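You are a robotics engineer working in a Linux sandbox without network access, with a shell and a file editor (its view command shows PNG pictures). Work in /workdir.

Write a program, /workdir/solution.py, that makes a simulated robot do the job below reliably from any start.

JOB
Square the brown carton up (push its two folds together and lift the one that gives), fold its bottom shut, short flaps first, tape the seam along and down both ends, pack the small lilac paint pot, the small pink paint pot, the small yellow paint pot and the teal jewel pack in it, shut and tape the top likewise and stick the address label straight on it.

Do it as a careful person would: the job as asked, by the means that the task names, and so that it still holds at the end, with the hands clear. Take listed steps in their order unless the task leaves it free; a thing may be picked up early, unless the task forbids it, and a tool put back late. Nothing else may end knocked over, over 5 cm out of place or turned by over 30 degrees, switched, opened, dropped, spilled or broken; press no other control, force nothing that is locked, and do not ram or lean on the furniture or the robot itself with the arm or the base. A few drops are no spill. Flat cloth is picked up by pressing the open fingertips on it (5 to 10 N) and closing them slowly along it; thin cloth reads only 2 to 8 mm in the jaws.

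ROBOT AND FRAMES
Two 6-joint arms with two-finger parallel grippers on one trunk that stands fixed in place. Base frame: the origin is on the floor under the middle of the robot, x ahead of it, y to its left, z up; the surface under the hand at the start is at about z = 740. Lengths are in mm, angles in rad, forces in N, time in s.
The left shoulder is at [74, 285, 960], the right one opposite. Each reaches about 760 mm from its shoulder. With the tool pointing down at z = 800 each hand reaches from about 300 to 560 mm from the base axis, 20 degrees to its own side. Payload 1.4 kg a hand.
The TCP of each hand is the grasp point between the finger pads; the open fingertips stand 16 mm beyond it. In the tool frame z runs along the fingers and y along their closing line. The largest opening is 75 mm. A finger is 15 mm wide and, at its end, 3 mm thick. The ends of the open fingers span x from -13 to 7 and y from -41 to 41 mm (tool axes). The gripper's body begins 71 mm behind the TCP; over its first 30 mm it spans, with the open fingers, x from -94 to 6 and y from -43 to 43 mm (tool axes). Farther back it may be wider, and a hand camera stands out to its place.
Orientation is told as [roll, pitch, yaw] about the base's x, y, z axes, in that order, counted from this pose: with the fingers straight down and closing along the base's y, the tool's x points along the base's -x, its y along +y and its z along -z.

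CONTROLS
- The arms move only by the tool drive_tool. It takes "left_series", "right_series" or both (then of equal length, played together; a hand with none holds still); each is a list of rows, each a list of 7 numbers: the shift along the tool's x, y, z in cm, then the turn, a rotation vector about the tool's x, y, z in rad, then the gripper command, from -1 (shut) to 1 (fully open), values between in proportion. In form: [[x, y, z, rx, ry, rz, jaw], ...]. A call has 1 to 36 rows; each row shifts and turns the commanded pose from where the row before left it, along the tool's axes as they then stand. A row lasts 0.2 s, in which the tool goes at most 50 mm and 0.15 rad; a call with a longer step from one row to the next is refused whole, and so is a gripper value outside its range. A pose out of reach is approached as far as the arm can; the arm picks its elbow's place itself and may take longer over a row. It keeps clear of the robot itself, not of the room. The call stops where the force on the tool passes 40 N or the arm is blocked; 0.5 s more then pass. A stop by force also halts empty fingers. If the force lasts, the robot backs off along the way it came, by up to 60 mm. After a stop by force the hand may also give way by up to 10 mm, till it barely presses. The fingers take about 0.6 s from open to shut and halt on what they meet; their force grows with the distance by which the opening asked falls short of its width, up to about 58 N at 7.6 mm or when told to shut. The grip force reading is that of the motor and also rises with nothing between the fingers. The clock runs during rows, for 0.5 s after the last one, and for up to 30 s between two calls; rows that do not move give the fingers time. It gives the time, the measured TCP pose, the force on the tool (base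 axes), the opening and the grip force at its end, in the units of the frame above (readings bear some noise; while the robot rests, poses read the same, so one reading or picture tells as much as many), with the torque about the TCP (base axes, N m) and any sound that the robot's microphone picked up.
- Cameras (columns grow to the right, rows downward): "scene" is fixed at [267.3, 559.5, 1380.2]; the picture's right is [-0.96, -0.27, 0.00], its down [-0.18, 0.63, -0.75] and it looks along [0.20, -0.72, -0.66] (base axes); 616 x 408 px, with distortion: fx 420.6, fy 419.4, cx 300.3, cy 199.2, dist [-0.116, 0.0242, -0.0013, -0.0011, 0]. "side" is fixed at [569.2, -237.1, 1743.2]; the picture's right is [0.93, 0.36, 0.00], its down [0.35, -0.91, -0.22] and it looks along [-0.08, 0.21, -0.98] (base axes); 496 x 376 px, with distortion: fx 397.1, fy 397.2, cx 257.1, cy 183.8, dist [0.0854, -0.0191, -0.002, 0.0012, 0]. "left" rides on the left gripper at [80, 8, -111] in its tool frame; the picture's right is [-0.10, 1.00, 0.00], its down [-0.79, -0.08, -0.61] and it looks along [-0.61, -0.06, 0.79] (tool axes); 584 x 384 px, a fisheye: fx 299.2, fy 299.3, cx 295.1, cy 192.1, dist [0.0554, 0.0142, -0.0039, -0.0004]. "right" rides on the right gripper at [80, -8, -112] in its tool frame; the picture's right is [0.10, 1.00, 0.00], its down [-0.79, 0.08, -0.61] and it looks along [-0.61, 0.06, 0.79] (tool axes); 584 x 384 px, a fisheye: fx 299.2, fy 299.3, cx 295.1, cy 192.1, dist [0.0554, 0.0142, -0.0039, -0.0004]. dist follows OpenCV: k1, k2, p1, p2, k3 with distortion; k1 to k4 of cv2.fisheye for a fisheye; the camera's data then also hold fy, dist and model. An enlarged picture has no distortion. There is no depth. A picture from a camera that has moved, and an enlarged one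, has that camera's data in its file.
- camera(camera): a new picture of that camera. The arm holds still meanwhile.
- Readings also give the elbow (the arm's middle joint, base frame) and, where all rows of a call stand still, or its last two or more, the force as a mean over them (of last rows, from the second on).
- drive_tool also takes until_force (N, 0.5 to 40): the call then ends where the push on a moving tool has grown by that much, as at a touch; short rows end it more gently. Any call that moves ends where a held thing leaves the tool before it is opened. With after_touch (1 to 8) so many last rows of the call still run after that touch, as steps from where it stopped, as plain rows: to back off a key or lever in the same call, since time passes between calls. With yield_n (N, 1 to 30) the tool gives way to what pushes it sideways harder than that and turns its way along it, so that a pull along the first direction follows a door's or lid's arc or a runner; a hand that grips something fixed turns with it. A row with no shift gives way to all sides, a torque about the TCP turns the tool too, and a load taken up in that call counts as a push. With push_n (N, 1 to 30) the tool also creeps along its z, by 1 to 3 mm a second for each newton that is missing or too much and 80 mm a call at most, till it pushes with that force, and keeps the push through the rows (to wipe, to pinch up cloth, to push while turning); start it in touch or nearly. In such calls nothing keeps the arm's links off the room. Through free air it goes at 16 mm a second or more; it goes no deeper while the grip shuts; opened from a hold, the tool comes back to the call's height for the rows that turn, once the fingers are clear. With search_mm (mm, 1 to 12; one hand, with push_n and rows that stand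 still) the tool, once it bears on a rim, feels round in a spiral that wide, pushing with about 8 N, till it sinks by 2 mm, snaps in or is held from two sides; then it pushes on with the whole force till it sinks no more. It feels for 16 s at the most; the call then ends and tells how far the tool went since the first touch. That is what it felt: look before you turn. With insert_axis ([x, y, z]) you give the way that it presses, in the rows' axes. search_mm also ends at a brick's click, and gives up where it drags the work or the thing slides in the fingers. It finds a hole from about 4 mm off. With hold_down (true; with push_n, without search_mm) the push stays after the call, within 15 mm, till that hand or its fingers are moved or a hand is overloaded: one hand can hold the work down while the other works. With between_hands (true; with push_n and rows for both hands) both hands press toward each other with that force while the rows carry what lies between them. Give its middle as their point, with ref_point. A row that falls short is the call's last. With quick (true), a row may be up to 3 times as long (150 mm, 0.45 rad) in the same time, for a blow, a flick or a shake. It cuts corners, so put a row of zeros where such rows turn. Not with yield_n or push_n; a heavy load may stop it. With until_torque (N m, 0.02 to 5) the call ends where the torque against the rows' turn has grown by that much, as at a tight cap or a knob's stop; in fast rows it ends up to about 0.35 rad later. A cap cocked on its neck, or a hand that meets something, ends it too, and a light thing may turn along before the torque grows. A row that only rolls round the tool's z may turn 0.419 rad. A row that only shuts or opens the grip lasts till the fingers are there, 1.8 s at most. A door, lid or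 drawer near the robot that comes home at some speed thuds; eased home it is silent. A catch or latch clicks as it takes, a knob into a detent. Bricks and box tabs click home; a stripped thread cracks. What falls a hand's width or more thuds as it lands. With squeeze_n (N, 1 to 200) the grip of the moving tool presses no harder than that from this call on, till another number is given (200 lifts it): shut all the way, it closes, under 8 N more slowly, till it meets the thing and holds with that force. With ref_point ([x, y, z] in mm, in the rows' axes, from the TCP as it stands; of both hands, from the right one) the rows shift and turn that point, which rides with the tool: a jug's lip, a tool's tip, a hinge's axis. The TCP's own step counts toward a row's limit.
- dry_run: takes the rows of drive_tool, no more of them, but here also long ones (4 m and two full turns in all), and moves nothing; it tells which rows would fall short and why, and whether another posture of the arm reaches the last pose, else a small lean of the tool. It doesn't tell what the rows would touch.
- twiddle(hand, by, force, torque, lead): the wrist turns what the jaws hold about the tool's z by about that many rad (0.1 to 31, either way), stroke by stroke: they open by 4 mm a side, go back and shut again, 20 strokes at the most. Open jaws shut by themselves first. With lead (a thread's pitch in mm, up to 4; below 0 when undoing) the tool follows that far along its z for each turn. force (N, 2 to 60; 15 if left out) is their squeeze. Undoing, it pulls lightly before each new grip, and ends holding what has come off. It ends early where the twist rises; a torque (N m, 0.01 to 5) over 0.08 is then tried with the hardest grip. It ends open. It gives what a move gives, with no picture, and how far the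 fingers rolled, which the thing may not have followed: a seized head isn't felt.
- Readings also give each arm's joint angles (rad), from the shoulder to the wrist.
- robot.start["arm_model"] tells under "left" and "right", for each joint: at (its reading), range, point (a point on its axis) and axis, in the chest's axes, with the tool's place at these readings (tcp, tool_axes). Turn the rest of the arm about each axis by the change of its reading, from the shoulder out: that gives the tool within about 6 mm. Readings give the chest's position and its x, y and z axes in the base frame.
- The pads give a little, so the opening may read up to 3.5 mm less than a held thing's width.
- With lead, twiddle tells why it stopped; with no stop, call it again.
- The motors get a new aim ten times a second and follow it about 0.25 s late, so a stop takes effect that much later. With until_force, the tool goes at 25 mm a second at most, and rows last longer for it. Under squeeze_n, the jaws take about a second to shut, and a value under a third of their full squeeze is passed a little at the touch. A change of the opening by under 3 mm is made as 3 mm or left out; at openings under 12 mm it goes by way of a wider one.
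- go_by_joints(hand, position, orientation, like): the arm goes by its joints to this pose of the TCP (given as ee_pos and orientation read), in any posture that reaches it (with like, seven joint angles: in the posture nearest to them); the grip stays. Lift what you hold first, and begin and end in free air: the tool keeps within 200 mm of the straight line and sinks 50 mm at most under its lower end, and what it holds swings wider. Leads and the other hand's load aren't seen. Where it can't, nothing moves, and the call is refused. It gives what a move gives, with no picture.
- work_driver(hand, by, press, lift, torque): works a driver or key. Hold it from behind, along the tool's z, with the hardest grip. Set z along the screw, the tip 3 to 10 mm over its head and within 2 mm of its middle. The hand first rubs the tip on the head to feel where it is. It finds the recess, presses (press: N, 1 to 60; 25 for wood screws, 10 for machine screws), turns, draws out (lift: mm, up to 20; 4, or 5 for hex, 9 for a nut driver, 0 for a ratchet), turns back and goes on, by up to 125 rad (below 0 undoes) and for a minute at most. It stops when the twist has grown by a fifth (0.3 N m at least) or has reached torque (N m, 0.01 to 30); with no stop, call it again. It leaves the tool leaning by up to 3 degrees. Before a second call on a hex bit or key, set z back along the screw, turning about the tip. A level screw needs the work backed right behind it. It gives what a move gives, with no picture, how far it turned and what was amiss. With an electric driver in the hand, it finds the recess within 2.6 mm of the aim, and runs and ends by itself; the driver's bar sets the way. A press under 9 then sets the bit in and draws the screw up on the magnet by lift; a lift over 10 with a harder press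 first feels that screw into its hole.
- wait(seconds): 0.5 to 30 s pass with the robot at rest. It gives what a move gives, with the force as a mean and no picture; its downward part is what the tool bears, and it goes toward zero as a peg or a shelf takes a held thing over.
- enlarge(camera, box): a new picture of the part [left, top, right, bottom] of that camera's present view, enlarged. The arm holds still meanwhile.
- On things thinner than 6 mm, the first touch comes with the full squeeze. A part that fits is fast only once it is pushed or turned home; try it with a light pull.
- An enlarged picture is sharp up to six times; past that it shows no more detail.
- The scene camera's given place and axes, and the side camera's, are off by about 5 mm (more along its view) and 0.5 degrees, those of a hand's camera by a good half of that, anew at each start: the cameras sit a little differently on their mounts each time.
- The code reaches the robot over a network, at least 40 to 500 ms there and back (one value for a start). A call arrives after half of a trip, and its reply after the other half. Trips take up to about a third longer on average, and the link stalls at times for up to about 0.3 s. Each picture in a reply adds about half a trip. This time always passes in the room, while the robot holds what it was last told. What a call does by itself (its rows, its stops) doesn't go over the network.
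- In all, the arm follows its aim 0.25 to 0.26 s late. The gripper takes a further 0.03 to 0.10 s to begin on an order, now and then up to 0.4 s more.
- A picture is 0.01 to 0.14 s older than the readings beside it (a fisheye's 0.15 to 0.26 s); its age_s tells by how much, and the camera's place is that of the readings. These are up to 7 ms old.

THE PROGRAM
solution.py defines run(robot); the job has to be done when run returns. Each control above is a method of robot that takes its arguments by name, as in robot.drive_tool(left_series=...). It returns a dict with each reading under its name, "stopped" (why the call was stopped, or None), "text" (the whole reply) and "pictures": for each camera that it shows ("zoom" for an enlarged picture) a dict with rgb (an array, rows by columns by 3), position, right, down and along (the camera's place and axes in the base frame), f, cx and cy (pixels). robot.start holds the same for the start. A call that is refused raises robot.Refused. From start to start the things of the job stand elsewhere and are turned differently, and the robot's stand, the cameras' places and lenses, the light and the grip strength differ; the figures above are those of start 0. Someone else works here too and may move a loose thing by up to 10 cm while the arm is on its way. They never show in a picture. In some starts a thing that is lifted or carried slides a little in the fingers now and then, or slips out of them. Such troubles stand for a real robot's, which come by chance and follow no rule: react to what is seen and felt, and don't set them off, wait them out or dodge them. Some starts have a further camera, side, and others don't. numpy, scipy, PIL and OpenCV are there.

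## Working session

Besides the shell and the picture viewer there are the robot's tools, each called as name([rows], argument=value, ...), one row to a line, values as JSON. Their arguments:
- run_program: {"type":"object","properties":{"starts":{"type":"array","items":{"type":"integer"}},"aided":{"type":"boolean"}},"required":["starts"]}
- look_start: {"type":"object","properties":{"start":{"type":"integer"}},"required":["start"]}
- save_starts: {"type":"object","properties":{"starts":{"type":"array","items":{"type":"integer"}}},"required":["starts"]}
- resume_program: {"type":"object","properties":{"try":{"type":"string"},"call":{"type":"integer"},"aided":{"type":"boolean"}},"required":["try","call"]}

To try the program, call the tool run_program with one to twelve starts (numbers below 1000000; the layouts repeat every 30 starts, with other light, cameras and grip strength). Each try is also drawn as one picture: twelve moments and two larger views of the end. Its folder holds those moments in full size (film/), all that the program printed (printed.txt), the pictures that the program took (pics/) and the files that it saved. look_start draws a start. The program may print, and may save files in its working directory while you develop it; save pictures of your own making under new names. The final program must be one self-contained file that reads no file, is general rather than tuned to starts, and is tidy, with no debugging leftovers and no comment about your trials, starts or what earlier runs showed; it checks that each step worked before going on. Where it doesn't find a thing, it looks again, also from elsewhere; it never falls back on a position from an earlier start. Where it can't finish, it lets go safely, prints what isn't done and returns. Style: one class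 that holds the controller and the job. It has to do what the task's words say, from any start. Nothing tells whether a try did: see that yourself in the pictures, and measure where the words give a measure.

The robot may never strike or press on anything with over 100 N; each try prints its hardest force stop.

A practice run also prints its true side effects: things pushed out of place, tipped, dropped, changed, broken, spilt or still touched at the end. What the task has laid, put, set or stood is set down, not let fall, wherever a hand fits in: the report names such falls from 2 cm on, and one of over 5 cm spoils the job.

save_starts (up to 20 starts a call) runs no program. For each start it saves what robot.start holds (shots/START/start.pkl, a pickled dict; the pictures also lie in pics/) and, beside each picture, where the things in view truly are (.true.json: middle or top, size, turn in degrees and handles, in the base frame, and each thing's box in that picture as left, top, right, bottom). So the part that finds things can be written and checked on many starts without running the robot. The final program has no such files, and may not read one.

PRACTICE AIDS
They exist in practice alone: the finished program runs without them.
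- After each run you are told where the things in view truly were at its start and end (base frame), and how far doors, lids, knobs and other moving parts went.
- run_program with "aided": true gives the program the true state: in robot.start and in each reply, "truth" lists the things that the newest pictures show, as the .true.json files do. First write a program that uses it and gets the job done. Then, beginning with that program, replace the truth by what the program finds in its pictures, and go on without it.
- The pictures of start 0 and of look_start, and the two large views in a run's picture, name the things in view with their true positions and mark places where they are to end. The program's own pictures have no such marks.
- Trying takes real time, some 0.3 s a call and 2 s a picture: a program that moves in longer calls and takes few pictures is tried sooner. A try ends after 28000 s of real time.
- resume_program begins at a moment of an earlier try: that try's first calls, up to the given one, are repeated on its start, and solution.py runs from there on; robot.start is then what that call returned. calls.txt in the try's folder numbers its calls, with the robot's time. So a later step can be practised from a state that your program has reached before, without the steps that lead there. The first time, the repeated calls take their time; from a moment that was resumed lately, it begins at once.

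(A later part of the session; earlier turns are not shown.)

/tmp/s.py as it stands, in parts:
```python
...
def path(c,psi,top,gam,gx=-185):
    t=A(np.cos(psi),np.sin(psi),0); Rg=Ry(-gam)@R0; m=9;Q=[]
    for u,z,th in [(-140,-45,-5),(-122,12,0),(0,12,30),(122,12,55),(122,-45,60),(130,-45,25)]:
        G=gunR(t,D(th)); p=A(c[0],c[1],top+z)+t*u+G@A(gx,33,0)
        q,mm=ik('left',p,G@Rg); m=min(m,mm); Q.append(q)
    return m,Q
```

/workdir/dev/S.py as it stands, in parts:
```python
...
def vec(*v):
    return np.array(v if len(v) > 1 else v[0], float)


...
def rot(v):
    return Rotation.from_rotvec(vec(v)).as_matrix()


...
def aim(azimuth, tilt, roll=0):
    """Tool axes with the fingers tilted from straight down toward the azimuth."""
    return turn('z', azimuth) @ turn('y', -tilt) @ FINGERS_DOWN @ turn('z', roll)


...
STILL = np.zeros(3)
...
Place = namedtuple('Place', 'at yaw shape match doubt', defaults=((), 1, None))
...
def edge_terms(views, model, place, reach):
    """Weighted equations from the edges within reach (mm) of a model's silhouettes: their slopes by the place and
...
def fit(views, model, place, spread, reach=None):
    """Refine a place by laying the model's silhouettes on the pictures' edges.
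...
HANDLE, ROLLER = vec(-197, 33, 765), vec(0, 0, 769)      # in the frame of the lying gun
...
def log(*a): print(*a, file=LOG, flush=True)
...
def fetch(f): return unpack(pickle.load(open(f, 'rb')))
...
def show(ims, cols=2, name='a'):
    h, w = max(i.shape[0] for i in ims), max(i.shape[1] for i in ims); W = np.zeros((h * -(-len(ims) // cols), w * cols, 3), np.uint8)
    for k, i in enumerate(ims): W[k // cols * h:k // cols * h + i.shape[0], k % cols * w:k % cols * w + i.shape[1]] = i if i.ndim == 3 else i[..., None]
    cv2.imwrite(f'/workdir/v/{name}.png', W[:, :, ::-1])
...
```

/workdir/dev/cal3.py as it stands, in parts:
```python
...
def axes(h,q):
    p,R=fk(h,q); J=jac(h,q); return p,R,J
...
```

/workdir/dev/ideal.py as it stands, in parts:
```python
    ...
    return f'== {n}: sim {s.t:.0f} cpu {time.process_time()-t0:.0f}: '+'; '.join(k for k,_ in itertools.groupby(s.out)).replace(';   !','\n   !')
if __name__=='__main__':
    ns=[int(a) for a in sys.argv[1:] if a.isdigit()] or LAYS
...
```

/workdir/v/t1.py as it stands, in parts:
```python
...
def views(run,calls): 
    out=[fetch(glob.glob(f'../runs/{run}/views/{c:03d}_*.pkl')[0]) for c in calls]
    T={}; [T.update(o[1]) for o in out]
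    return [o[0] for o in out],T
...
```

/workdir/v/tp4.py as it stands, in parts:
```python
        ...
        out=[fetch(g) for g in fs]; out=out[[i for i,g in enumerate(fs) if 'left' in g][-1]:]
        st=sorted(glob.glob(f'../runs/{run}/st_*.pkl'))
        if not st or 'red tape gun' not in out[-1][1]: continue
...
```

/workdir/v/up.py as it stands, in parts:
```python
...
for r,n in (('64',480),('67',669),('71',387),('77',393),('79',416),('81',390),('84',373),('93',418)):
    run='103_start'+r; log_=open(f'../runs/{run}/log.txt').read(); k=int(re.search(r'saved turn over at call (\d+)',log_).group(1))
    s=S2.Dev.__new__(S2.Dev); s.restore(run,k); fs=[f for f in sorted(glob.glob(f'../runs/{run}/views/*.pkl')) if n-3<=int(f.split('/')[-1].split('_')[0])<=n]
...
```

```bash
cd /workdir; cat src/b_const.py; sed -n 1,317p src/b_see.py
```

```text
# ---------------------------------------------------------------- hands and things

GOODS = ('lilac pot', 'pink pot', 'yellow pot', 'jewel pack')
OPEN = 75.0
FINGERTIPS = vec([7, -38.5, 15.3], [7, 38.5, 15.3])     # as a hand camera sees the open ones
TIP_CORNERS = vec([(x, y, 16) for x in (-4, 7) for y in (-2.5, 2.5)])
CHEST = block(np.zeros(3), np.eye(3), (-200, -440, 780), (168, 440, 865))
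SHOULDER = {h: block(BASE[h], np.eye(3), (-52, -52, -100), (52, 52, 70)) for h in HANDS}
PARK = {h: Way(vec(215, 385 * SIDE[h], 1020), aim(0, 12)) for h in HANDS}
SURVEY = {
    'left': [[.43, .52, 1.35, .71, 2.29, -.28], [.65, -.37, 2.29, .6, 2.1, -1.39],
             [.18, .41, 2.66, -1.34, 1.64, -1.84], [-.17, -.12, 1.73, 1.08, 1.18, .99],
             [.74, -.3, 2.6, .19, 2.13, 1.3], [-.15, .57, 2.24, -.96, .66, 1.5],
             [-.41, -.43, 2.53, .67, .66, -.94], [-.28, .81, 1.29, .96, .31, -.84]],
    'right': [[-.17, .23, 2.06, .7, .53, .36], [.07, .01, 2.75, -.88, .53, 1.69],
              [.59, -.4, 2.08, .74, 1.48, 1.54], [0, 1, .95, 1.09, .37, .18],
              [-.43, -.14, 2.86, -.68, .49, -1.89], [.83, -.01, 2.78, -.66, 2.13, -1.55],
              [-.12, -.2, 1.81, 1.11, 1.12, -1.8], [.4, .47, 1.1, .95, 1.68, -.52]]}
# Spread of the errors: shift and turn of a fixed camera or an arm's base; for an arm also its
# joint offsets and the shift and turn of its camera.
HAND_SPREAD = vec([6] * 3 + [.008, .008, .002] + [.015] * 3 + [.04] * 3 + [3] * 3 + [.005] * 3)
FIXED_SPREAD = vec([7] * 3 + [.009] * 3)


WORK = vec(400, 20)                                     # where both arms work best
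PACKING = vec(380, -40)                                 # where the right hand gets upright into the carton
STILL = np.zeros(3)
NOTHING = np.zeros((0, 4))
SLACK = 8                                               # by which the blank slides up to the left fingertip
LABEL_ASIDE = -30                                       # from the seam to the label's middle
STEEP = 30                                              # greatest tilt of a grasp that suits the packing
AMPLE = 14                                              # mm of room that are enough for any move


def tip_at(point, R, force=STILL, jaw=0):
    return Way(vec(point) - 16 * R[:, 2], R, jaw, vec(force))


def touch(point, R, toward, force=STILL, jaw=0):
    """The way whose fingertip bears on a face at the point, coming at it along toward."""
    weight = np.exp(TIP_CORNERS @ (toward @ R) / 1.5)
    return Way(vec(point) - R @ (weight @ TIP_CORNERS / weight.sum()), R, jaw, vec(force))


def shifted(way, shift, **changes):
    return way._replace(p=way.p + shift, **changes)


def carried(place, ways):
    """Ways given in a thing's frame, in the base frame."""
    G = turn('z', place.yaw)
    return [way._replace(p=place.at + G @ way.p, R=G @ way.R, force=G @ way.force) for way in ways]


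def towed(way, start, end, drag=0):
    """Ways that take a hand along with a thing from one place to another, in the frame of the first."""
    shift, swing = (end.at - start.at) @ turn('z', start.yaw), end.yaw - start.yaw
    ways = [carried(Place(shift * share, swing * share), [way])[0] for share in np.linspace(0, 1, 5)]
    return [w._replace(force=w.force + drag * unit(ways[-1].p - way.p + 1e-6)) for w in ways]


def hinged(inward, angle):
    """For a flap folded inward by an angle: the direction from its hinge to its edge, and that of folding on."""
    sin, cos = math.sin(deg(angle)), math.cos(deg(angle))
    return inward * sin + UP * cos, inward * cos - UP * sin


def beside(R, out):
    """Whether a shut hand with its fingertip on a wall keeps clear of that wall."""
    spheres = gripper(0)
    points = (spheres[:, :3] - 16 * UP) @ R.T
    return (points @ out - spheres[:, 3] + 7 > .12 * norm(points)).all()


class Trouble(Exception):
    """A step cannot be done."""


class HeldUp(Trouble):
    """An arm does not get to where it should go."""


# ---------------------------------------------------------------- finding things

# Log red/green and log blue/green of each colour, counted from the table's, and how far they may be off.
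COLOURS = {'green': (0, 0, .11, .09), 'brown': (.42, -.2, .19, .19), 'lilac': (.38, .6, .25, .28),
           'pink': (.88, .48, .32, .24), 'yellow': (.33, -1.5, .25, .8), 'teal': (-.8, .17, .55, .2),
           'red': (1.05, .08, .42, .22), 'plain': (.18, .11, .12, .12)}
MAP_LOW, MAP_STEP, MAP_SIZE = vec(80, -620), 4, (250, 330)
MAP = grid(vec(*MAP_LOW, 0), vec(0, MAP_STEP, 0), vec(MAP_STEP, 0, 0), *MAP_SIZE[::-1])
Place = namedtuple('Place', 'at yaw shape match doubt', defaults=((), 1, None))


def tints(rgb):
    logs = np.log(cv2.GaussianBlur(rgb.astype(np.float32), (0, 0), .6) + 3)
    return np.dstack([logs[..., 0] - logs[..., 1], logs[..., 2] - logs[..., 1], logs[..., 1]])


def table_tint(pictures):
    pixels = np.vstack([tints(rgb)[::4, ::4].reshape(-1, 3) for rgb in pictures])
    return np.median(pixels[(abs(pixels[:, 0] + .25) < .15) & (pixels[:, 1] < -.02) & (pixels[:, 2] > 4)], 0).astype(np.float32)


def likeness(tint, colour):
    """How much (0 to 1) each pixel is of a colour; 'dark' and 'white' are kinds of plain."""
    if colour in ('dark', 'white'):
        light = np.clip(tint[..., 2] / .3 + 2.5, 0, 1)
        return (1 - light) * likeness(tint * .5 + (.09, .055, 0), 'plain') if colour == 'dark' else light * likeness(tint, 'plain')
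    red, blue, by_red, by_blue = COLOURS[colour]
    like = np.clip(2 - 1.5 * np.hypot((tint[..., 0] - red) / by_red, (tint[..., 1] - blue) / by_blue), 0, 1)
    return like if colour not in ('green', 'brown') else like * np.clip(tint[..., 2] / .2 + 7, 0, 1)


def in_view(view, points, pixels):
    inside = (pixels >= 1).all(-1) & (pixels < vec(view.rgb.shape[1::-1]) - 2).all(-1)
    return inside & (unit(points - view.at) @ view.R[:, 2] > .3)


def votes(views, colour, z):
    """A map of the plane at height z: positive where the views show the colour, negative where they show another."""
    points, total, weight = MAP + z * UP, 0, .5
    for view in views:
        pixels = project(view, points)
        tint, seen = lookup(view.tint, pixels), in_view(view, points, pixels)
        like = likeness(tint, colour)
        other = np.maximum(likeness(tint, 'green'), .4 * (1 - likeness(tint, 'dark'))) * (1 - like)
        total, weight = total + seen * (like - other), weight + seen * (like + other)
    return (total / weight).astype(np.float32)


def scout(views, marks, yaws, allowed):
    """The likeliest places for a pattern of (colour, height, points) among the allowed cells of the map."""
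    maps = [np.pad(votes(views, colour, z), 100, constant_values=-1) for colour, z, _ in marks]
    scores = np.zeros((len(yaws), *MAP_SIZE), np.float32)
    for yaw, score in zip(yaws, scores):
        for plane, (_, _, points) in zip(maps, marks):
            for i, j in (vec(points) @ turn('z', yaw)[:2, :2].T / MAP_STEP + 100.5).astype(int):
                score += plane[i:i + MAP_SIZE[0], j:j + MAP_SIZE[1]] / len(points) / len(marks)
    best = np.where(allowed, scores.max(0), -1)
    for _ in range(3):
        cell = np.unravel_index(best.argmax(), MAP_SIZE)
        yield Place(MAP[cell], yaws[scores[:, cell[0], cell[1]].argmax()], (), best[cell])
        best[norm(MAP - MAP[cell]) < 70] = -1


def outline(faces):
    """Points all round each face (faces by points by 3)."""
    count = max(1, 40 // faces.shape[1])
    shares = ((np.arange(count) + .5) / count)[:, None]
    sides = faces[:, :, None] + (np.roll(faces, -1, 1) - faces)[:, :, None] * shares
    return sides.reshape(len(faces), -1, 3)


def edges(view, colour, faces, reach):
    """Where the picture has the silhouette of some faces: which outline points show, their normals, and by how
    many pixels the edge lies outside of each (nan where there is none)."""
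    points, corners = outline(faces), project(view, faces)
    pixels, count = project(view, points), points.shape[1] // faces.shape[1]
    along = (project(view, points + np.repeat(np.roll(faces, -1, 1) - faces, count, 1) * .01) - pixels) * 100 / count
    spaced = np.diff((np.cumsum(norm(along), 1) / 4).astype(int), axis=1, prepend=0) > 0
    mask = np.zeros(view.rgb.shape[:2], np.uint8)
    for ends, sides in zip(corners, pixels.reshape(*corners.shape[:2], count, 2)):
        ring = np.concatenate([ends[:, None], sides], 1).reshape(-1, 2)
        cv2.fillPoly(mask, [np.round(ring * 8).astype(np.int32)], 1, shift=3)
    mask = cv2.morphologyEx(mask, cv2.MORPH_CLOSE, disc(3))
    normals = unit(along + 1e-9)[..., ::-1] * (1, -1)
    side = (lookup(mask, pixels - 2.5 * normals, cv2.INTER_NEAREST).astype(int)
            - lookup(mask, pixels + 2.5 * normals, cv2.INTER_NEAREST))
    shown = spaced & (side != 0) & in_view(view, points, pixels + 4 * normals) & in_view(view, points, pixels - 4 * normals)
    normals = (normals * side[..., None])[shown]
    if not shown.any():
        return shown, normals, np.zeros(0)
    steps = np.arange(-reach - 3, reach + 4)
    line = pixels[shown][:, None] + normals[:, None] * steps[:, None]
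    tint = lookup(view.tint, line)
    like = likeness(tint, colour)
    hidden = likeness(tint, 'dark') * (colour != 'white') + ~in_view(view, points[shown][:, None], line)
    window = np.lib.stride_tricks.sliding_window_view(like, 7, 1)
    drop = (window[..., :3].sum(-1) - window[..., 4:].sum(-1)) / 3
    best = (drop - .3 * abs(steps[3:-3]) / reach).argmax(1)
    rows = np.arange(len(best))
    rgb = lookup(view.rgb, line)[rows[:, None], best[:, None] + np.arange(7)].astype(float)
    change = (np.diff(rgb, axis=1) * (rgb[:, 5:] - rgb[:, :2]).mean(1, keepdims=True)).sum(-1).clip(0) ** 2 + 1e-6
    offsets = steps[best] + change @ (np.arange(6) + .5) / change.sum(1)
    offsets[(drop[rows, best] < .4) | (hidden[rows, best + 5] + hidden[rows, best + 6] > .6)] = np.nan
    clear = hidden[:, reach:reach + 7].sum(1) < 1
    if colour != 'white':
        clear &= likeness(tint[:, :reach + 2], 'white').mean(1) < .7
    shown[shown] = clear
    return shown, normals[clear], offsets[clear]


def nudged(place, step):
    """A place moved by a step in x, y, yaw and the numbers of its shape."""
    return place._replace(at=place.at + vec(*step[:2], 0), yaw=place.yaw + step[2], shape=vec(place.shape) + step[3:])


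def posed(model, place):
    return [(colour, faces @ turn('z', place.yaw).T + place.at) for colour, faces in model(*place.shape)]


def edge_terms(views, model, place, reach):
    """Weighted equations from the edges within reach (mm) of a model's silhouettes: their slopes by the place and
    by their view's pose, their offsets and their views; last, the share of the outline that lies on edges,
    for which views that hardly show the thing count little."""
    count = 3 + len(place.shape)
    rows, tally = [np.zeros((0, count + 8))], np.zeros((len(views), 2))
    others = [posed(model, nudged(place, step)) for step in np.eye(count) * .01]
    for k, (colour, faces) in enumerate(posed(model, place)):
        points = outline(faces)
        moves = vec([outline(other[k][1]) - points for other in others]) * 100
        for index, view in enumerate(views):
            scale = view.f[0] / norm(points.mean((0, 1)) - view.at)
            pixels = int(np.clip(reach * scale, 2, 24))
            shown, normals, offsets = edges(view, colour, faces, pixels)
            found = np.isfinite(offsets)
            tally[index] += (abs(offsets) < max(2, 3 * scale)).sum(), len(offsets)
            if found.any():
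                at, offsets = points[shown][found], offsets[found]
                shifted = project(view, at + np.eye(3)[:, None] * .1) - project(view, at)
                slope = (shifted * normals[found]).sum(-1).T * 10
                weight = 1 / np.sqrt((1 + (3 * offsets / pixels) ** 2) * (1 + len(at) / 20)) / max(1, pixels / 4)
                terms = np.c_[(moves[:, shown][:, found] * slope).sum(-1).T, -slope, np.cross(slope, at - view.at), offsets]
                rows.append(np.c_[terms * weight[:, None], np.full(len(at), index)])
    rows, (hits, total) = np.vstack(rows), np.where(tally[:, 0] > .15 * tally[:, 1], 1, .25) @ tally
    return rows[:, :count], rows[:, count:-2], rows[:, -2], rows[:, -1].astype(int), hits / (total + 4)


def fit(views, model, place, spread, reach=None):
    """Refine a place by laying the model's silhouettes on the pictures' edges.

    model(*shape) gives (colour, faces) pairs in the thing's frame; spread is how far x and y, the yaw and each
    number of the shape may be off.
    """
    spread, moved = vec(spread[0], *spread), 0
    for share in (1, 1, .7, .5, .35, .25, 0, 0):
        own, _, offsets, _, match = edge_terms(views, model, place, max(3, (reach or 1.5 * spread[0]) * share))
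        doubt = np.linalg.inv(own.T @ own + np.diag(spread ** -2))
        step = doubt @ (own.T @ offsets - moved / spread ** 2)
        place, moved = nudged(place, step), moved + step
    return place._replace(match=match, doubt=np.sqrt(np.diag(doubt)))


def ring(radius, x=0, y=0, count=12):
    angles = np.arange(count) * 2 * math.pi / count
    return np.c_[x + radius * np.cos(angles), y + radius * np.sin(angles)]


def lattice(xs, ys):
    return vec(list(itertools.product(xs, ys)))


def flat(points, z):
    return np.c_[points, np.full(len(points), z)][None]


def slab(x0, x1, y0, y1, low, high):
    """The faces of a box."""
    plan = [(x0, y0), (x1, y0), (x1, y1), (x0, y1)]
    sides = [[(*a, low), (*b, low), (*b, high), (*a, high)] for a, b in zip(plan, plan[1:] + plan[:1])]
    return np.vstack([flat(plan, high), sides])


LENGTH, WIDTH, HEIGHT, FLAP, BOARD = 220, 150, 101, 76, 3.5      # the carton's inside, and its flaps
RIM = {'bottom': TABLE + FLAP + HEIGHT, 'top': TABLE + 2 + HEIGHT}      # of the long flaps' hinges, by the end that is up
BOTTOM_UP, UPRIGHT = (RIM['bottom'], 90, 90, 90, 90, 90), (RIM['top'], 90, 0, 0, 0, 0)      # shapes, with the bottom shut


def walls(opening):
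    """For each wall of the carton's cross-section, a long one first: its ends and its outward normal."""
    along, across = vec(LENGTH, 0, 0), WIDTH * heading(180 - opening)
    corners = -along / 2 + vec([0 * along, along, along + across, across])
    return [(a, b, np.cross(unit(b - a), UP)) for a, b in zip(corners, np.roll(corners, -1, 0))]


def lying_carton(opening):
    """x runs from the middle of the wall that it lies on toward the fold that stays down."""
    depth = (HEIGHT / 2 + FLAP) * UP
    faces = vec([vec([a - depth, b - depth, b + depth, a + depth]) + out * BOARD for a, b, out in walls(opening)])
    return [('brown', faces[..., [0, 2, 1]] + UP * (TABLE + BOARD + .8))]


def standing_carton(rim, opening, *flaps):
    """The flaps at the upper end, in the order: right, far, left, near, as seen along x."""
    faces = []
    for k, ((a, b, out), angle) in enumerate(zip(walls(opening), flaps)):
        hinge, slot = UP * (rim - 4 * (k % 2)), unit(b - a) * 2
        tip = hinge + FLAP * (UP * math.cos(deg(angle)) - out * math.sin(deg(angle)))
        faces += [vec([a + UP * TABLE, b + UP * TABLE, b + hinge, a + hinge]) + out * BOARD,
                  vec([a + slot + hinge, b - slot + hinge, b - slot + tip, a + slot + tip]) + out * BOARD * .7]
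    return [('brown', vec(faces) - WIDTH / 2 * heading(180 - opening))]


def lying_blocks(opening):
    shift, rise = WIDTH * heading(180 - opening)[:2]
    return [((min(shift, 0) - 114, -127, TABLE), (max(shift, 0) + 114, 127, TABLE + 9 + rise))]


def standing_blocks(rim, opening, *flaps):
    shear, long, short = abs(heading(opening)[0]) * WIDTH / 2, heading(min(flaps[::2])), heading(min(flaps[1::2]))
    x, y = 114 + shear + FLAP * max(0, -short[1]), 79 + FLAP * max(0, -long[1])
    return [((-x, -y, TABLE), (x, y, rim + 2 + FLAP * max(0, long[0], short[0])))]


# For each kind of thing: its pattern, the yaws to try, its model, how far its yaw and shape may be off from one
# look to the next, the blocks (low, high) that it fills, and the least share of its outline that has to match.
Kind = namedtuple('Kind', 'marks yaws model spread blocks least', defaults=[.5])
KINDS = {f'{colour} pot': Kind([(colour, 778, ring(10)), ('white', 778, ring(20))], [0],
                               lambda colour=colour: [(colour, flat(ring(16, count=20), 778.5))], (.01,),
                               lambda: [((-21, -21, TABLE), (21, 21, 778))]) for colour in ('lilac', 'pink', 'yellow')}
KINDS['jewel pack'] = Kind(
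    [('teal', 766, lattice((-31, 31), (-18, 0, 18))), ('teal', 750, lattice((-28, 0, 28), (-15, 15)))], range(0, 180, 10),
    lambda: [('teal', slab(-35, 35, -22.5, 22.5, TABLE, 766))], (8,), lambda: [((-35, -23, TABLE), (35, 23, 766))], .38)
KINDS['label'] = Kind(
    [('white', 815, lattice((-52, -25, 0, 25, 52), (-33, 33))),
     ('dark', 815, np.vstack([lattice((-15, 20, 55), (-48, 48)), lattice([70], (-30, 0, 30))]))], range(-60, 80, 6),
    lambda: [('white', flat([(-58, -38.5), (58, -38.5), (58, 38.5), (-58, 38.5)], 815.5))], (4,),
    lambda: [((-36, -60, TABLE), (88, 60, 815)), ((-57, -38, 813), (0, 38, 816))], .28)
KINDS['tape gun'] = Kind(
    [('red', 795, ring(24, -105, 60)), ('red', 772, lattice(range(-285, -170, 20), (28, 38)))], range(-40, 130, 4),
    lambda: [('red', flat(ring(37, -105, 60, 20), 794)), ('red', slab(-293, -164.5, 23.5, 43.5, 752, 786))], (4,),
    lambda: [((-295, 22, TABLE), (-160, 44, 786)), ((-160, 5, TABLE), (-50, 114, 798)), ((-60, -13, TABLE), (13, 50, 795))])
KINDS['blank'] = Kind(
    [('brown', 748, lattice(range(-248, 110, 43), (-114, 0, 114))),
     ('green', TABLE, np.vstack([lattice(range(-248, 110, 43), (-140, 140)), lattice((-275, 125), range(-100, 101, 40))]))],
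    range(30, 210, 4), lying_carton, (4, 3), lying_blocks)
KINDS['carton'] = Kind(None, None, standing_carton, (5, .01, 3, 8, 8, 8, 8), standing_blocks)
KINDS['upended carton'] = Kind(None, None, lambda: [('brown', slab(-100, 78, -78.5, 78.5, TABLE, 967))], (5,),
                               lambda: [((-102, -80, TABLE), (80, 80, 968))])
KINDS['card'] = Kind(
    [('white', 755, lattice([7], range(-200, 201, 40))), ('white', 960, lattice([150], range(-200, 201, 40))),
     ('green', TABLE, np.vstack([lattice([-12], range(-200, 201, 40)), lattice((0, 20), (-228, 228))]))], range(-40, 90, 3),
    lambda: [('white', vec([[(0, -213, 746), (168, -213, 983), (168, 213, 983), (0, 213, 746)]]))], (4,),
    lambda: [((x - 2, -214, TABLE), (175, 214, TABLE + 6 + (x + 28) * 1.41)) for x in range(0, 168, 28)], .2)


def blocks_of(name, place):
    return [block(place.at, turn('z', place.yaw), *box) for box in KINDS[name].blocks(*place.shape)]


HANDLE, ROLLER = vec(-197, 33, 765), vec(0, 0, 769)      # in the frame of the lying gun
GUN_GRIP = HANDLE - 5 * UP, aim(180, -1)                 # the left hand's pose on it, once it has sagged
GUN_TILTS = 5, 15, 25, -5, 35, -15
FLOOR = TABLE + 2 * BOARD + .5


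def held_gun(pitch, rise):
    return [(colour, (faces - HANDLE) @ turn('y', pitch).T + HANDLE + rise * UP) for colour, faces in KINDS['tape gun'].model()]


def cargo_of(name, place, pose):
    """Points all round a thing, in the axes of the tool that holds it."""
    points = shell(blocks_of(name, place))
    return np.c_[(points[:, :3] - pose[0]) @ pose[1], points[:, 3]]


def gun_cargo(p, R):
    return cargo_of('tape gun', Place(STILL, 0), (p, R))


def hold_of(name, place, pose):
    """The middle of a thing's foot and points all round it, in the axes of the tool that holds it."""
    return (place.at + TABLE * UP - pose[0]) @ pose[1], cargo_of(name, place, pose)


def bottom_is_up(views, place):
    """Whether the standing carton shows the orange tape along its upper face."""
    for view in views:
        blues = []
        for lane in ((-6, 0, 6), (-60, -48, 48, 60)):
            points = place.at + np.insert(lattice(range(-96, 97, 8), lane), 2, RIM['bottom'], 1)[None] @ turn('z', place.yaw).T
            pixels = project(view, points)
            tint = lookup(view.tint, pixels)[in_view(view, points, pixels)]
            blues.append(tint[(tint[:, 0] > .3) & (tint[:, 1] < 0), 1])
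        if min(map(len, blues)) > 25 and np.median(blues[1]) - np.median(blues[0]) > .27:
            return True
    return False


def table_frame(views):
    """The near right corner of the green table top, its yaw and its width."""
    green = cv2.morphologyEx((votes(views, 'green', TABLE) > .5).astype(np.uint8), cv2.MORPH_OPEN, disc(2))
    patches = ndimage.label(green)[0]
    points = MAP_LOW + MAP_STEP * np.argwhere((np.bincount(patches.ravel())[patches] > 600) & (patches > 0))
    if len(points) < 3000:
        raise Trouble('the table is not seen')
    hull = points[spatial.ConvexHull(points).vertices]

    def hugging(yaw):
        own = hull @ turn('z', yaw)[:2, :2]
        return sum(np.ptp(own[own[:, k] < own[:, k].min() + 8, 1 - k]) for k in (0, 1))

    yaws = np.arange(-20, 65, .5)
    scores = vec([hugging(yaw) for yaw in yaws])
    yaw = yaws[scores > scores.max() * .97].mean()
    own = hull @ turn('z', yaw)[:2, :2]
    return Place(turn('z', yaw) @ vec(*own.min(0) - 2, 0), yaw, (np.ptp(own[:, 1]) + 4,))
```

```bash
cd /workdir; ls runs/103_start81/views | awk -F_ '$1>=795 && $1<=835' | tr '\n' ' '; sed -n '799,806p;828,833p' runs/103_start81/calls.txt; cd v; cat > fg.py <<'E'
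import sys; sys.path.insert(0,'../dev')
from S import *
import glob
r='../runs/103_start81/views/'
ims=[fetch(f)[0].rgb for n in (804,805,831,832) for f in glob.glob(r+f'{n}_*.pkl')]
show(ims,2)
E
python3 fg.py
```

```text
804_left.pkl 805_scene.pkl 808_scene.pkl 809_side.pkl 815_scene.pkl 816_side.pkl 817_right.pkl 827_scene.pkl 828_side.pkl 829_right.pkl 831_left.pkl 832_scene.pkl 799 1174.2 s camera
800 1175.3 s drive_tool
801 1177.1 s drive_tool
802 1179.0 s drive_tool
803 1186.5 s drive_tool
804 1186.7 s camera
805 1186.8 s camera
806 1189.6 s drive_tool
828 1223.3 s camera
829 1223.4 s camera
830 1225.9 s drive_tool
831 1226.0 s camera
832 1226.2 s camera
833 1235.1 s drive_tool
```

View /workdir/v/a.png

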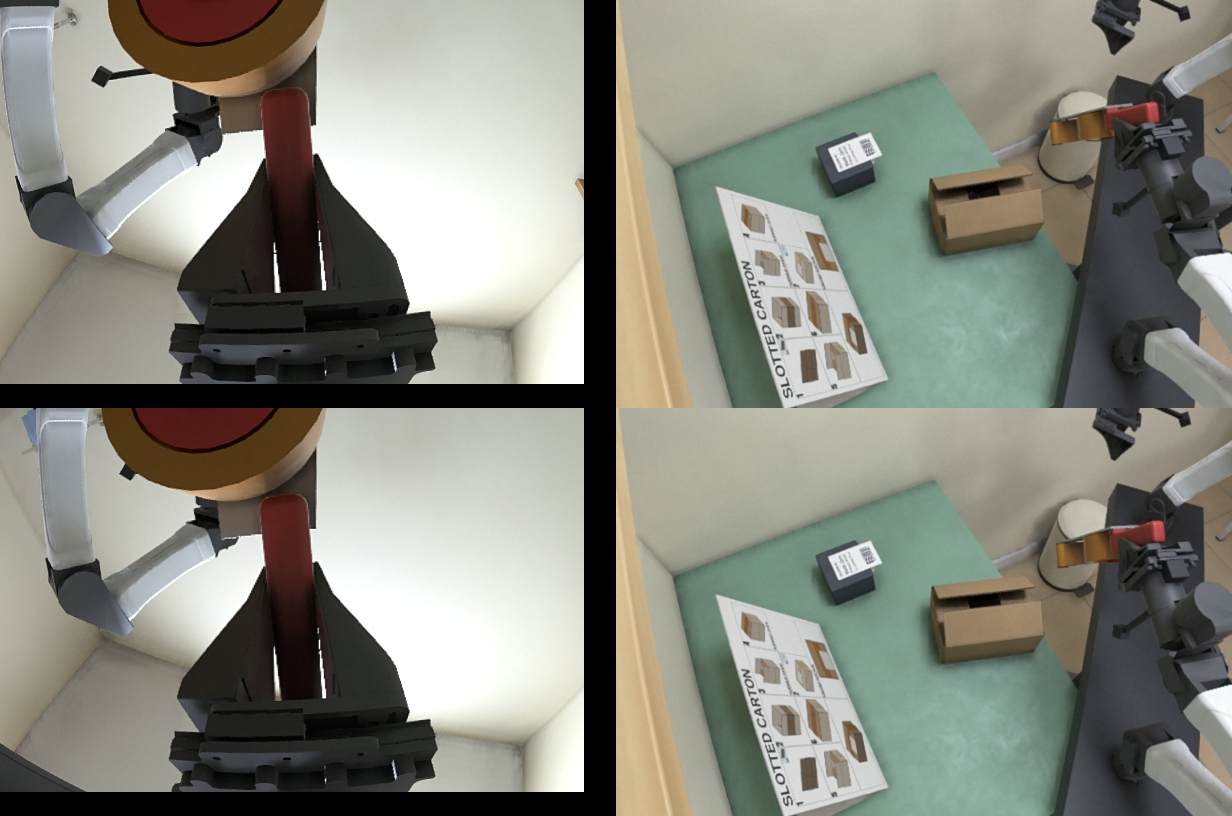

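```bash
cd /workdir; cat src/d_calib.py | sed -n 1,60p; cat src/e_find.py
```

```text
    # ------------------------------------------------------------ calibration

    def snap(self, name):
        """A picture with its camera's place as told, and the joints at that moment."""
        view = make_view(name, self.call('camera', camera=name)['pictures'][name])
        return view, self.joints(name) if name in HANDS else None

    def tinted(self, shot):
        view, joints = shot
        return view._replace(tint=tints(view.rgb) - self.cast[view.name]), joints

    def place(self, shot, error=None):
        """A shot's view with the camera where it truly is."""
        view, joints = shot
        error = self.error[view.name] if error is None else error
        if joints is None:
            return view._replace(at=view.at + error[:3], R=rot(error[3:6]) @ view.R)
        p, R = self.true_pose(view.name, joints, error)
        offset, axes = self.mount[view.name]
        return view._replace(at=p + R @ (offset + error[12:15]), R=R @ rot(error[15:]) @ axes)

    def look(self, name):
        return self.place(self.tinted(self.snap(name)))

    def survey(self):
        """Pictures of the table from the fixed cameras and from many postures of both arms."""
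        shots = [self.snap(name) for name in self.fixed]
        for postures in zip(*SURVEY.values()):
            self.swing_to(*(Way(*chain(h, vec(q))[:2], OPEN) for h, q in zip(HANDS, postures)), hold=5)
            shots += [self.snap(h) for h in HANDS]
        return shots

    def find_fingers(self, hand, shots):
        """Note which pixels the open fingers leave clear; returns the rays to their tips."""
        views = [view for view, _ in shots if view.name == hand]
        grey = np.sort([cv2.cvtColor(view.rgb, cv2.COLOR_RGB2GRAY) for view in views], 0)[-2].astype(np.float32)
        own = views[0]._replace(at=self.mount[hand][0], R=self.mount[hand][1])
        rays = []
        for tip in FINGERTIPS:
            points = grid(tip + vec(0, -12, 16), vec(0, .25, 0), vec(0, 0, -.25), 97, 140)
            patch = lookup(grey, project(own, points), cv2.INTER_CUBIC)
            dark, light = np.percentile(patch[-20:], 10), np.median(patch[:60])
            blobs = ndimage.label(patch < (dark + light) / 2)[0]
            finger = blobs == np.bincount(blobs[-1], blobs[-1] > 0).argmax()
            top = np.argmax(finger.sum(1) >= 4)
            column = np.nonzero(finger[top:top + 8])[1].mean()
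            rays.append(sight(own, project(own, points[top, round(column)])))
        blobs = ndimage.label(grey < np.median(grey) * .6)[0]
        fingers = np.isin(blobs, [blobs[tuple(project(own, tip - 25 * UP)[::-1].astype(int))] for tip in FINGERTIPS])
        shadow = np.maximum.accumulate(fingers & (blobs > 0), 0)
        self.clear[hand] = cv2.erode((~shadow).astype(np.uint8), disc(4))
        return vec(rays)

    def features(self, view, plane):
        """Landmarks of a view as they lie on a plane: their points and descriptors."""
        origin, across, down, *_ = plane
        pixels = project(view, grid(*plane))
        grey = lookup(cv2.cvtColor(view.rgb, cv2.COLOR_RGB2GRAY), pixels, cv2.INTER_CUBIC)
        clear = self.clear.get(view.name, np.ones(view.rgb.shape[:2], np.uint8))
        sift = cv2.SIFT_create(contrastThreshold=.015)
    # ------------------------------------------------------------ keeping track of things

    def inset(self, points):
        """How far points lie inside the table's near and side edges."""
        own = (points - self.table.at) @ turn('z', self.table.yaw)
        return np.minimum(own[..., 0], np.minimum(own[..., 1], self.table.shape[0] - own[..., 1]))

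    def note(self, name, place):
        self.places[name], self.things[name] = place, blocks_of(name, place)
        return place

    def forget(self, name):
        self.things.pop(name, None)
        return self.places.pop(name)

    def search(self, views, name, allowed=True):
        """Find a thing anywhere on the table."""
        kind = KINDS[name]
        for guess in scout(views, kind.marks, kind.yaws, (self.inset(MAP) > 10) & allowed):
            if guess.match > .05:
                place = fit(views, kind.model, guess._replace(shape=(2,) * (name == 'blank')), (5, *kind.spread))
                if place.match > kind.least - .05 and place.doubt[:2].max() < 4:
                    return place
        return None

    def map_table(self, shots):
        """Find the table and everything on it, and level the calibration by them."""
        shots, found = [self.tinted(shot) for shot in shots], {}
        small = ('tape gun', 'label', *GOODS)
        for names, reaches in ((small[:1], (20, 14, 10, 7, 5, 4)), (small, (8, 6, 4, 3, 3)), ((*small, 'blank', 'card'), ())):
            views = [self.place(shot) for shot in shots]
            self.table = table_frame(views)
            found.update((name, place) for name in names if name not in found
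                         for place in [self.search(views, name)] if place)
            self.level(shots, found, reaches)
        for name, place in found.items():
            self.note(name, fit(views, KINDS[name].model, place, (2, *KINDS[name].spread)))
        corner, axes, width = self.table.at, turn('z', self.table.yaw), self.table.shape[0]
        self.things['room'] = [block(corner, axes, (-900, -500, 0), (1500, 2, 2000))]
        beside = ((MAP - corner) @ axes)[(votes(views, 'teal', TABLE + 20) > .3) & (self.inset(MAP) < 0)]
        beside = beside[(beside[:, 0] > 0) & (beside[:, 1] > width)]
        if len(beside) > 100:
            low, high = np.percentile(beside, (1, 99), 0)
            self.things['room'].append(block(corner, axes, (*low[:2] - 10, 0), (*high[:2] + 10, TABLE + 45)))
        for h in HANDS:
            self.goal[h] = Way(*self.pose(h), *self.goal[h][2:])

    def pictures_of(self, point):
        """Views from the fixed cameras, and from the hand cameras that face a point."""
        names = list(self.fixed)
        for h in HANDS:
            (p, R), (offset, axes) = self.pose(h), self.mount[h]
            if unit(point - p - R @ offset) @ R @ axes[:, 2] > .55:
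                names.append(h)
        return [self.look(name) for name in names]

    def watch(self, hand, point, distance, aside=0):
        """Take a hand to where its camera has a clear view of a point."""
        offset, axes = self.mount[hand]
        ahead = bearing(point - BASE[hand]) + aside
        for share, tilt, swing in itertools.product((1, .8, 1.25, 1.6), (25, 10, 40, 55, 0), (0, 20, -20, 40, -40)):
            R = aim(ahead - SIDE[hand] * swing, tilt)
            way = Way(point - R @ (axes @ unit((0, -.3, 1)) * distance * share + offset), R, OPEN, STILL)
            if self.ease(hand, [way], floor=25) > 25:
                with contextlib.suppress(Trouble):
                    return self.travel(hold=4, **{hand: way})
                break
        return self.travel(hold=4, **{hand: PARK[hand]})

    def middle(self, name):
        blocks = self.things[name]
        return np.mean([b.centre for b in blocks], 0)

    def track(self, views, name):
        """A thing's place in some views: where it was last, or else near there. None if it is not made out."""
        def best(starts, spread):
            return max((fit(views, kind.model, start, spread) for start in starts), key=lambda place: place.match)

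        kind, last = KINDS[name], self.places[name]
        found = [best([last], (6, *kind.spread))]
        if name == 'blank' and found[0].match < .75:
            found.append(best([last._replace(shape=(opening,)) for opening in (2, 12, 25, 40, 55, 70, 85)], (14, 6, 6)))
        if max(place.match for place in found) < (.72 if kind.marks else .62):
            near = norm(MAP - last.at) < 280
            if name == 'blank' or not kind.marks:
                lump = [('brown', TABLE + 12 + (self.middle(name)[2] - TABLE) * .8, np.vstack([ring(35), ring(75)]))]
                peak = (next(scout(views, lump, [0], (self.inset(MAP) > 0) & near)).at - self.middle(name))[:2]
                for shape in [last.shape] + [place.shape for place in found[1:] if abs(place.shape[0] - last.shape[0]) > 10]:
                    starts = [nudged(last._replace(shape=shape), np.r_[xy, yaw, np.zeros(len(shape))])
                              for yaw in (0, -20, 20, -40, 40) for xy in np.vstack([(0, 0), peak, peak + ring(45, count=6)])]
                    found.append(best([best(starts, np.r_[30, 15, np.minimum(kind.spread[1:], 2)])], (6, *kind.spread)))
            if kind.marks:
                found += filter(None, [self.search(views, name, near)])
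        place = max(found, key=lambda place: place.match)
        if norm(place.at - last.at) > 6:
            place = best([place], (6, *kind.spread))
        return place if place.match > kind.least and place.doubt[:2].max() < 2.2 else None

    def locate(self, name, hands=HANDS):
        """Measure a thing's place anew; where that fails, some hands go to look from elsewhere."""
        for aside in (0, 35, -35, None):
            place = self.track(self.pictures_of(self.middle(name)), name)
            if place:
                return self.note(name, place)
            if aside is not None:
                for h in hands:
                    self.watch(h, self.middle(name), 400, aside)
        raise Trouble(f'the {name} is not to be seen')

    def inspect(self, name, hands=HANDS):
        """Step back and measure a thing's place."""
        for h in hands:
            self.watch(h, self.middle(name), 400)
        return self.locate(name, hands)

    def tell_apart(self, states):
        """Of some places, each under the name of its kind, keep the one that the pictures bear out; returns that name."""
        for name, place in states.items():
            self.note(name, place)
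        middle = np.mean([self.middle(name) for name in states], 0)
        for aside in (0, 35, -35):
            for h in HANDS:
                self.watch(h, middle, 400, aside)
            views = self.pictures_of(middle)
            found = {name: place for name in states for place in [self.track(views, name)] if place}
            if found:
                for name in states:
                    self.forget(name)
                name = max(found, key=lambda name: found[name].match)
                self.note(name, found[name])
                return name
        raise Trouble('the carton is not to be seen')

    def seek(self, name):
        """Look all over the table for a thing that has not been seen."""
        for x, y in ((200, 150), (400, 150), (120, 330), (300, 380), (150, 750), (400, 750)):
            point = self.table.at + turn('z', self.table.yaw) @ vec(x, y, TABLE)
            self.watch('right' if y < 500 else 'left', point, 330)
            place = self.search(self.pictures_of(point), name)
            if place:
                return self.note(name, place)
        raise Trouble(f'the {name} is nowhere to be seen')
```

```bash
cd /workdir/v; export OMP_NUM_THREADS=1; cat > fg.py <<'E'
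import sys; sys.path.insert(0,'../dev')
from S import *
import glob
def num(f): return int(re.findall(r'\d+',os.path.basename(f))[0])
def cases(run):
    L=open(f'../runs/{run}/log.txt').read()
    for m in re.finditer(r'#(\d+)   grip .*',L):
        n=int(m.group(1)); a,b=f'../runs/{run}/views/{n-1:03d}_left.pkl',f'../runs/{run}/views/{n:03d}_scene.pkl'
        if os.path.exists(a) and os.path.exists(b): yield n,fetch(a)[0],fetch(b),m.group(0)
def frames(run,n,vl,vs):
    st=fetch(sorted(glob.glob(f'../runs/{run}/st_*.pkl'),key=num)[0]); o,A=st['mount']['left']; e=st['error']['left']
    R=vl.R@(rot(e[15:])@A).T; p=vl.at-R@(o+e[12:15]); grip,axes=HANDLE,aim(180,6)
    return [v._replace(at=grip+axes@R.T@(v.at-p),R=axes@R.T@v.R) for v in (vl,vs)]
if __name__=='__main__':
    run=sys.argv[1]
    for n,vl,(vs,T),line in cases(run):
        print(line); views=frames(run,n,vl,vs)
        for pitch in (-7,-3,0,3,7,12,*range(18,49,6)):
            a=fit(views,held_gun,Place(STILL,0,(pitch,0)),(4,.5,2,4),8); b=fit(views[1:],held_gun,a,(1,.7,3,3),8)
            print('  ',pitch,'both %.2f'%a.match,a.at[:2],vec(a.shape),'scene %.2f'%b.match,vec(b.shape),'score %.2f'%(a.match+b.match-.018*min(abs(b.shape[0]),8)), 'wrist %.2f'%edge_terms(views[:1],held_gun,a,3)[-1])
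E
python3 fg.py 103_start81
```

```text
#305   grip [-198.9   30.6  764.2] turned [-0.   6.   0.3] centre err [-4.7 -1.1 -1.8]
   -7 both 0.40 [2.4 0.3] [0.5 1.5] scene 0.71 [-0.   0.5] score 1.10 wrist 0.34
   -3 both 0.43 [2.4 0.5] [1.  2.2] scene 0.70 [0.1 0.7] score 1.12 wrist 0.40
   0 both 0.41 [2.4 0.6] [1.2 2.3] scene 0.70 [0.1 0.8] score 1.11 wrist 0.41
   3 both 0.42 [2.2 0.8] [1.4 2.4] scene 0.71 [0.1 0.9] score 1.13 wrist 0.40
   7 both 0.36 [1.8 0.4] [3.  4.9] scene 0.67 [1.7 3.5] score 1.00 wrist 0.36
   12 both 0.31 [-3.   1.5] [9.1 3.5] scene 0.46 [7.3 0.4] score 0.64 wrist 0.27
   18 both 0.29 [-3.9  0.5] [17.   1.7] scene 0.33 [15.8  0.2] score 0.48 wrist 0.21
   24 both 0.27 [-4.8  0.7] [22.6 -0.2] scene 0.33 [22.4 -1.5] score 0.46 wrist 0.29
   30 both 0.30 [-4.7  1.1] [28.7  2.2] scene 0.28 [27.6  1.3] score 0.44 wrist 0.26
   36 both 0.19 [-3.5  0.4] [35.   3.6] scene 0.29 [35.7  1.2] score 0.34 wrist 0.17
   42 both 0.17 [-2.6  0.4] [41.1  2.3] scene 0.08 [41.   1.9] score 0.11 wrist 0.19
   48 both 0.21 [-1.4  0.4] [47.6 -2.2] scene 0.30 [48.7 -3. ] score 0.37 wrist 0.24
#805   grip [-200.2   35.2  772.6] turned [ 0.   3.9 -0.3] centre err [-20.9  35.5  -8.4]
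   -7 both 0.59 [ 2.7 -1.6] [-6.  -8.7] scene 0.03 [-6.1 -9.7] score 0.51 wrist 0.58
   -3 both 0.63 [ 2.  -1.8] [-2.8 -9.7] scene 0.05 [-1.9 -9.8] score 0.64 wrist 0.67
   0 both 0.64 [ 2.1 -1.2] [-0.6 -9.5] scene 0.05 [ 0.5 -9.6] score 0.68 wrist 0.62
   3 both 0.64 [ 2.9 -1.3] [ 2.3 -8. ] scene 0.08 [ 2.8 -8. ] score 0.67 wrist 0.68
   7 both 0.48 [ 5.  -1.6] [ 6.7 -4.5] scene 0.06 [ 7.4 -4.4] score 0.40 wrist 0.53
   12 both 0.54 [ 6.7 -1.8] [12.5 -1.6] scene 0.09 [14.1 -0.8] score 0.48 wrist 0.60
   18 both 0.49 [ 6.1 -2.5] [19.7 -5.6] scene 0.06 [19.7 -6.3] score 0.41 wrist 0.51
   24 both 0.66 [ 4.9 -2.6] [24.7 -9.2] scene 0.20 [23.7 -9.1] score 0.72 wrist 0.77
   30 both 0.67 [ 4.5 -3. ] [26.8 -9.2] scene 0.23 [24.9 -9.7] score 0.76 wrist 0.73
   36 both 0.66 [ 5.5 -3.6] [35.9 -0.7] scene 0.17 [35.9  0.6] score 0.68 wrist 0.73
   42 both 0.56 [ 5.1 -5.5] [42.  2.] scene 0.14 [42.1  2.8] score 0.56 wrist 0.79
   48 both 0.61 [ 6.4 -5.1] [45.4  5.3] scene 0.16 [45.4  5.8] score 0.63 wrist 0.71
#832   grip [-206.2   31.8  779.6] turned [ -0.2 -23.6   0.8] centre err [-4.7  0.7  0.6]
   -7 both 0.50 [ 3.9 -1.7] [-5.9 -6.8] scene 0.13 [-5.6 -6.5] score 0.53 wrist 0.56
   -3 both 0.68 [ 3.6 -1.2] [-2.9 -7.5] scene 0.05 [-1.9 -7.6] score 0.70 wrist 0.74
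   0 both 0.55 [ 3.5 -1.2] [ 0.3 -7.4] scene 0.05 [-0.  -7.1] score 0.60 wrist 0.59
   3 both 0.49 [ 3.4 -1.5] [ 3.1 -7.5] scene 0.15 [ 3.5 -8.4] score 0.58 wrist 0.57
   7 both 0.49 [ 3.7 -1.2] [ 6.9 -7.7] scene 0.19 [ 7.  -9.1] score 0.55 wrist 0.58
   12 both 0.44 [ 5.8 -1. ] [13.2 -4.1] scene 0.20 [13.7 -5.1] score 0.50 wrist 0.53
   18 both 0.48 [ 6.7 -1.5] [20.3 -5.4] scene 0.20 [20.8 -6.3] score 0.53 wrist 0.62
   24 both 0.66 [ 6.4 -2.5] [24.5 -7.4] scene 0.10 [22.7 -8.9] score 0.62 wrist 0.76
   30 both 0.65 [ 6.5 -3.2] [30.7 -2.9] scene 0.09 [30.9 -1.6] score 0.60 wrist 0.69
   36 both 0.73 [ 5.9 -4.5] [36.8 -0.4] scene 0.09 [36.7  0.2] score 0.67 wrist 0.82
   42 both 0.56 [ 6.1 -4.3] [41.1  2. ] scene 0.20 [41.4  2.4] score 0.62 wrist 0.73
   48 both 0.48 [ 1.2 -1.4] [47.4 -5.4] scene 0.27 [48.8 -8.6] score 0.60 wrist 0.61
#860   grip [-197.4   30.7  765.3] turned [-0.  -0.3  0.2] centre err [-5.5 -1.5 -1.3]
   -7 both 0.26 [-0.9 -1.2] [-6.2 -0. ] scene 0.16 [-4.9 -0.6] score 0.33 wrist 0.26
   -3 both 0.32 [0.9 0.3] [ 4.5 -2.3] scene 0.44 [ 5.5 -1.7] score 0.67 wrist 0.38
   0 both 0.35 [0.4 1. ] [ 4.7 -3.2] scene 0.44 [ 5.1 -2.5] score 0.70 wrist 0.37
   3 both 0.34 [0.7 0.8] [ 6.  -0.6] scene 0.41 [6.7 0.1] score 0.63 wrist 0.37
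   7 both 0.34 [0.4 0.8] [6.7 0.2] scene 0.40 [6.9 0.8] score 0.62 wrist 0.38
   12 both 0.39 [0.3 1.3] [8.4 2.6] scene 0.40 [8.  2.7] score 0.64 wrist 0.43
   18 both 0.30 [-2.8  2.4] [12.7  1.4] scene 0.40 [7.9 3.6] score 0.56 wrist 0.35
   24 both 0.18 [-3.6 -0.5] [22.7 -0.1] scene 0.22 [23.4 -0.2] score 0.26 wrist 0.22
   30 both 0.22 [-0.9 -0.6] [30.8 -1.1] scene 0.27 [30.  -0.4] score 0.34 wrist 0.24
   36 both 0.21 [-2.2 -0.5] [36.5  0.1] scene 0.20 [36.8 -0.1] score 0.27 wrist 0.23
   42 both 0.29 [-2.4 -0.1] [42.5  0.2] scene 0.24 [42.3 -0.1] score 0.39 wrist 0.35
   48 both 0.30 [-0.6  0.1] [47.4  3.5] scene 0.30 [46.7  4.9] score 0.46 wrist 0.31
```

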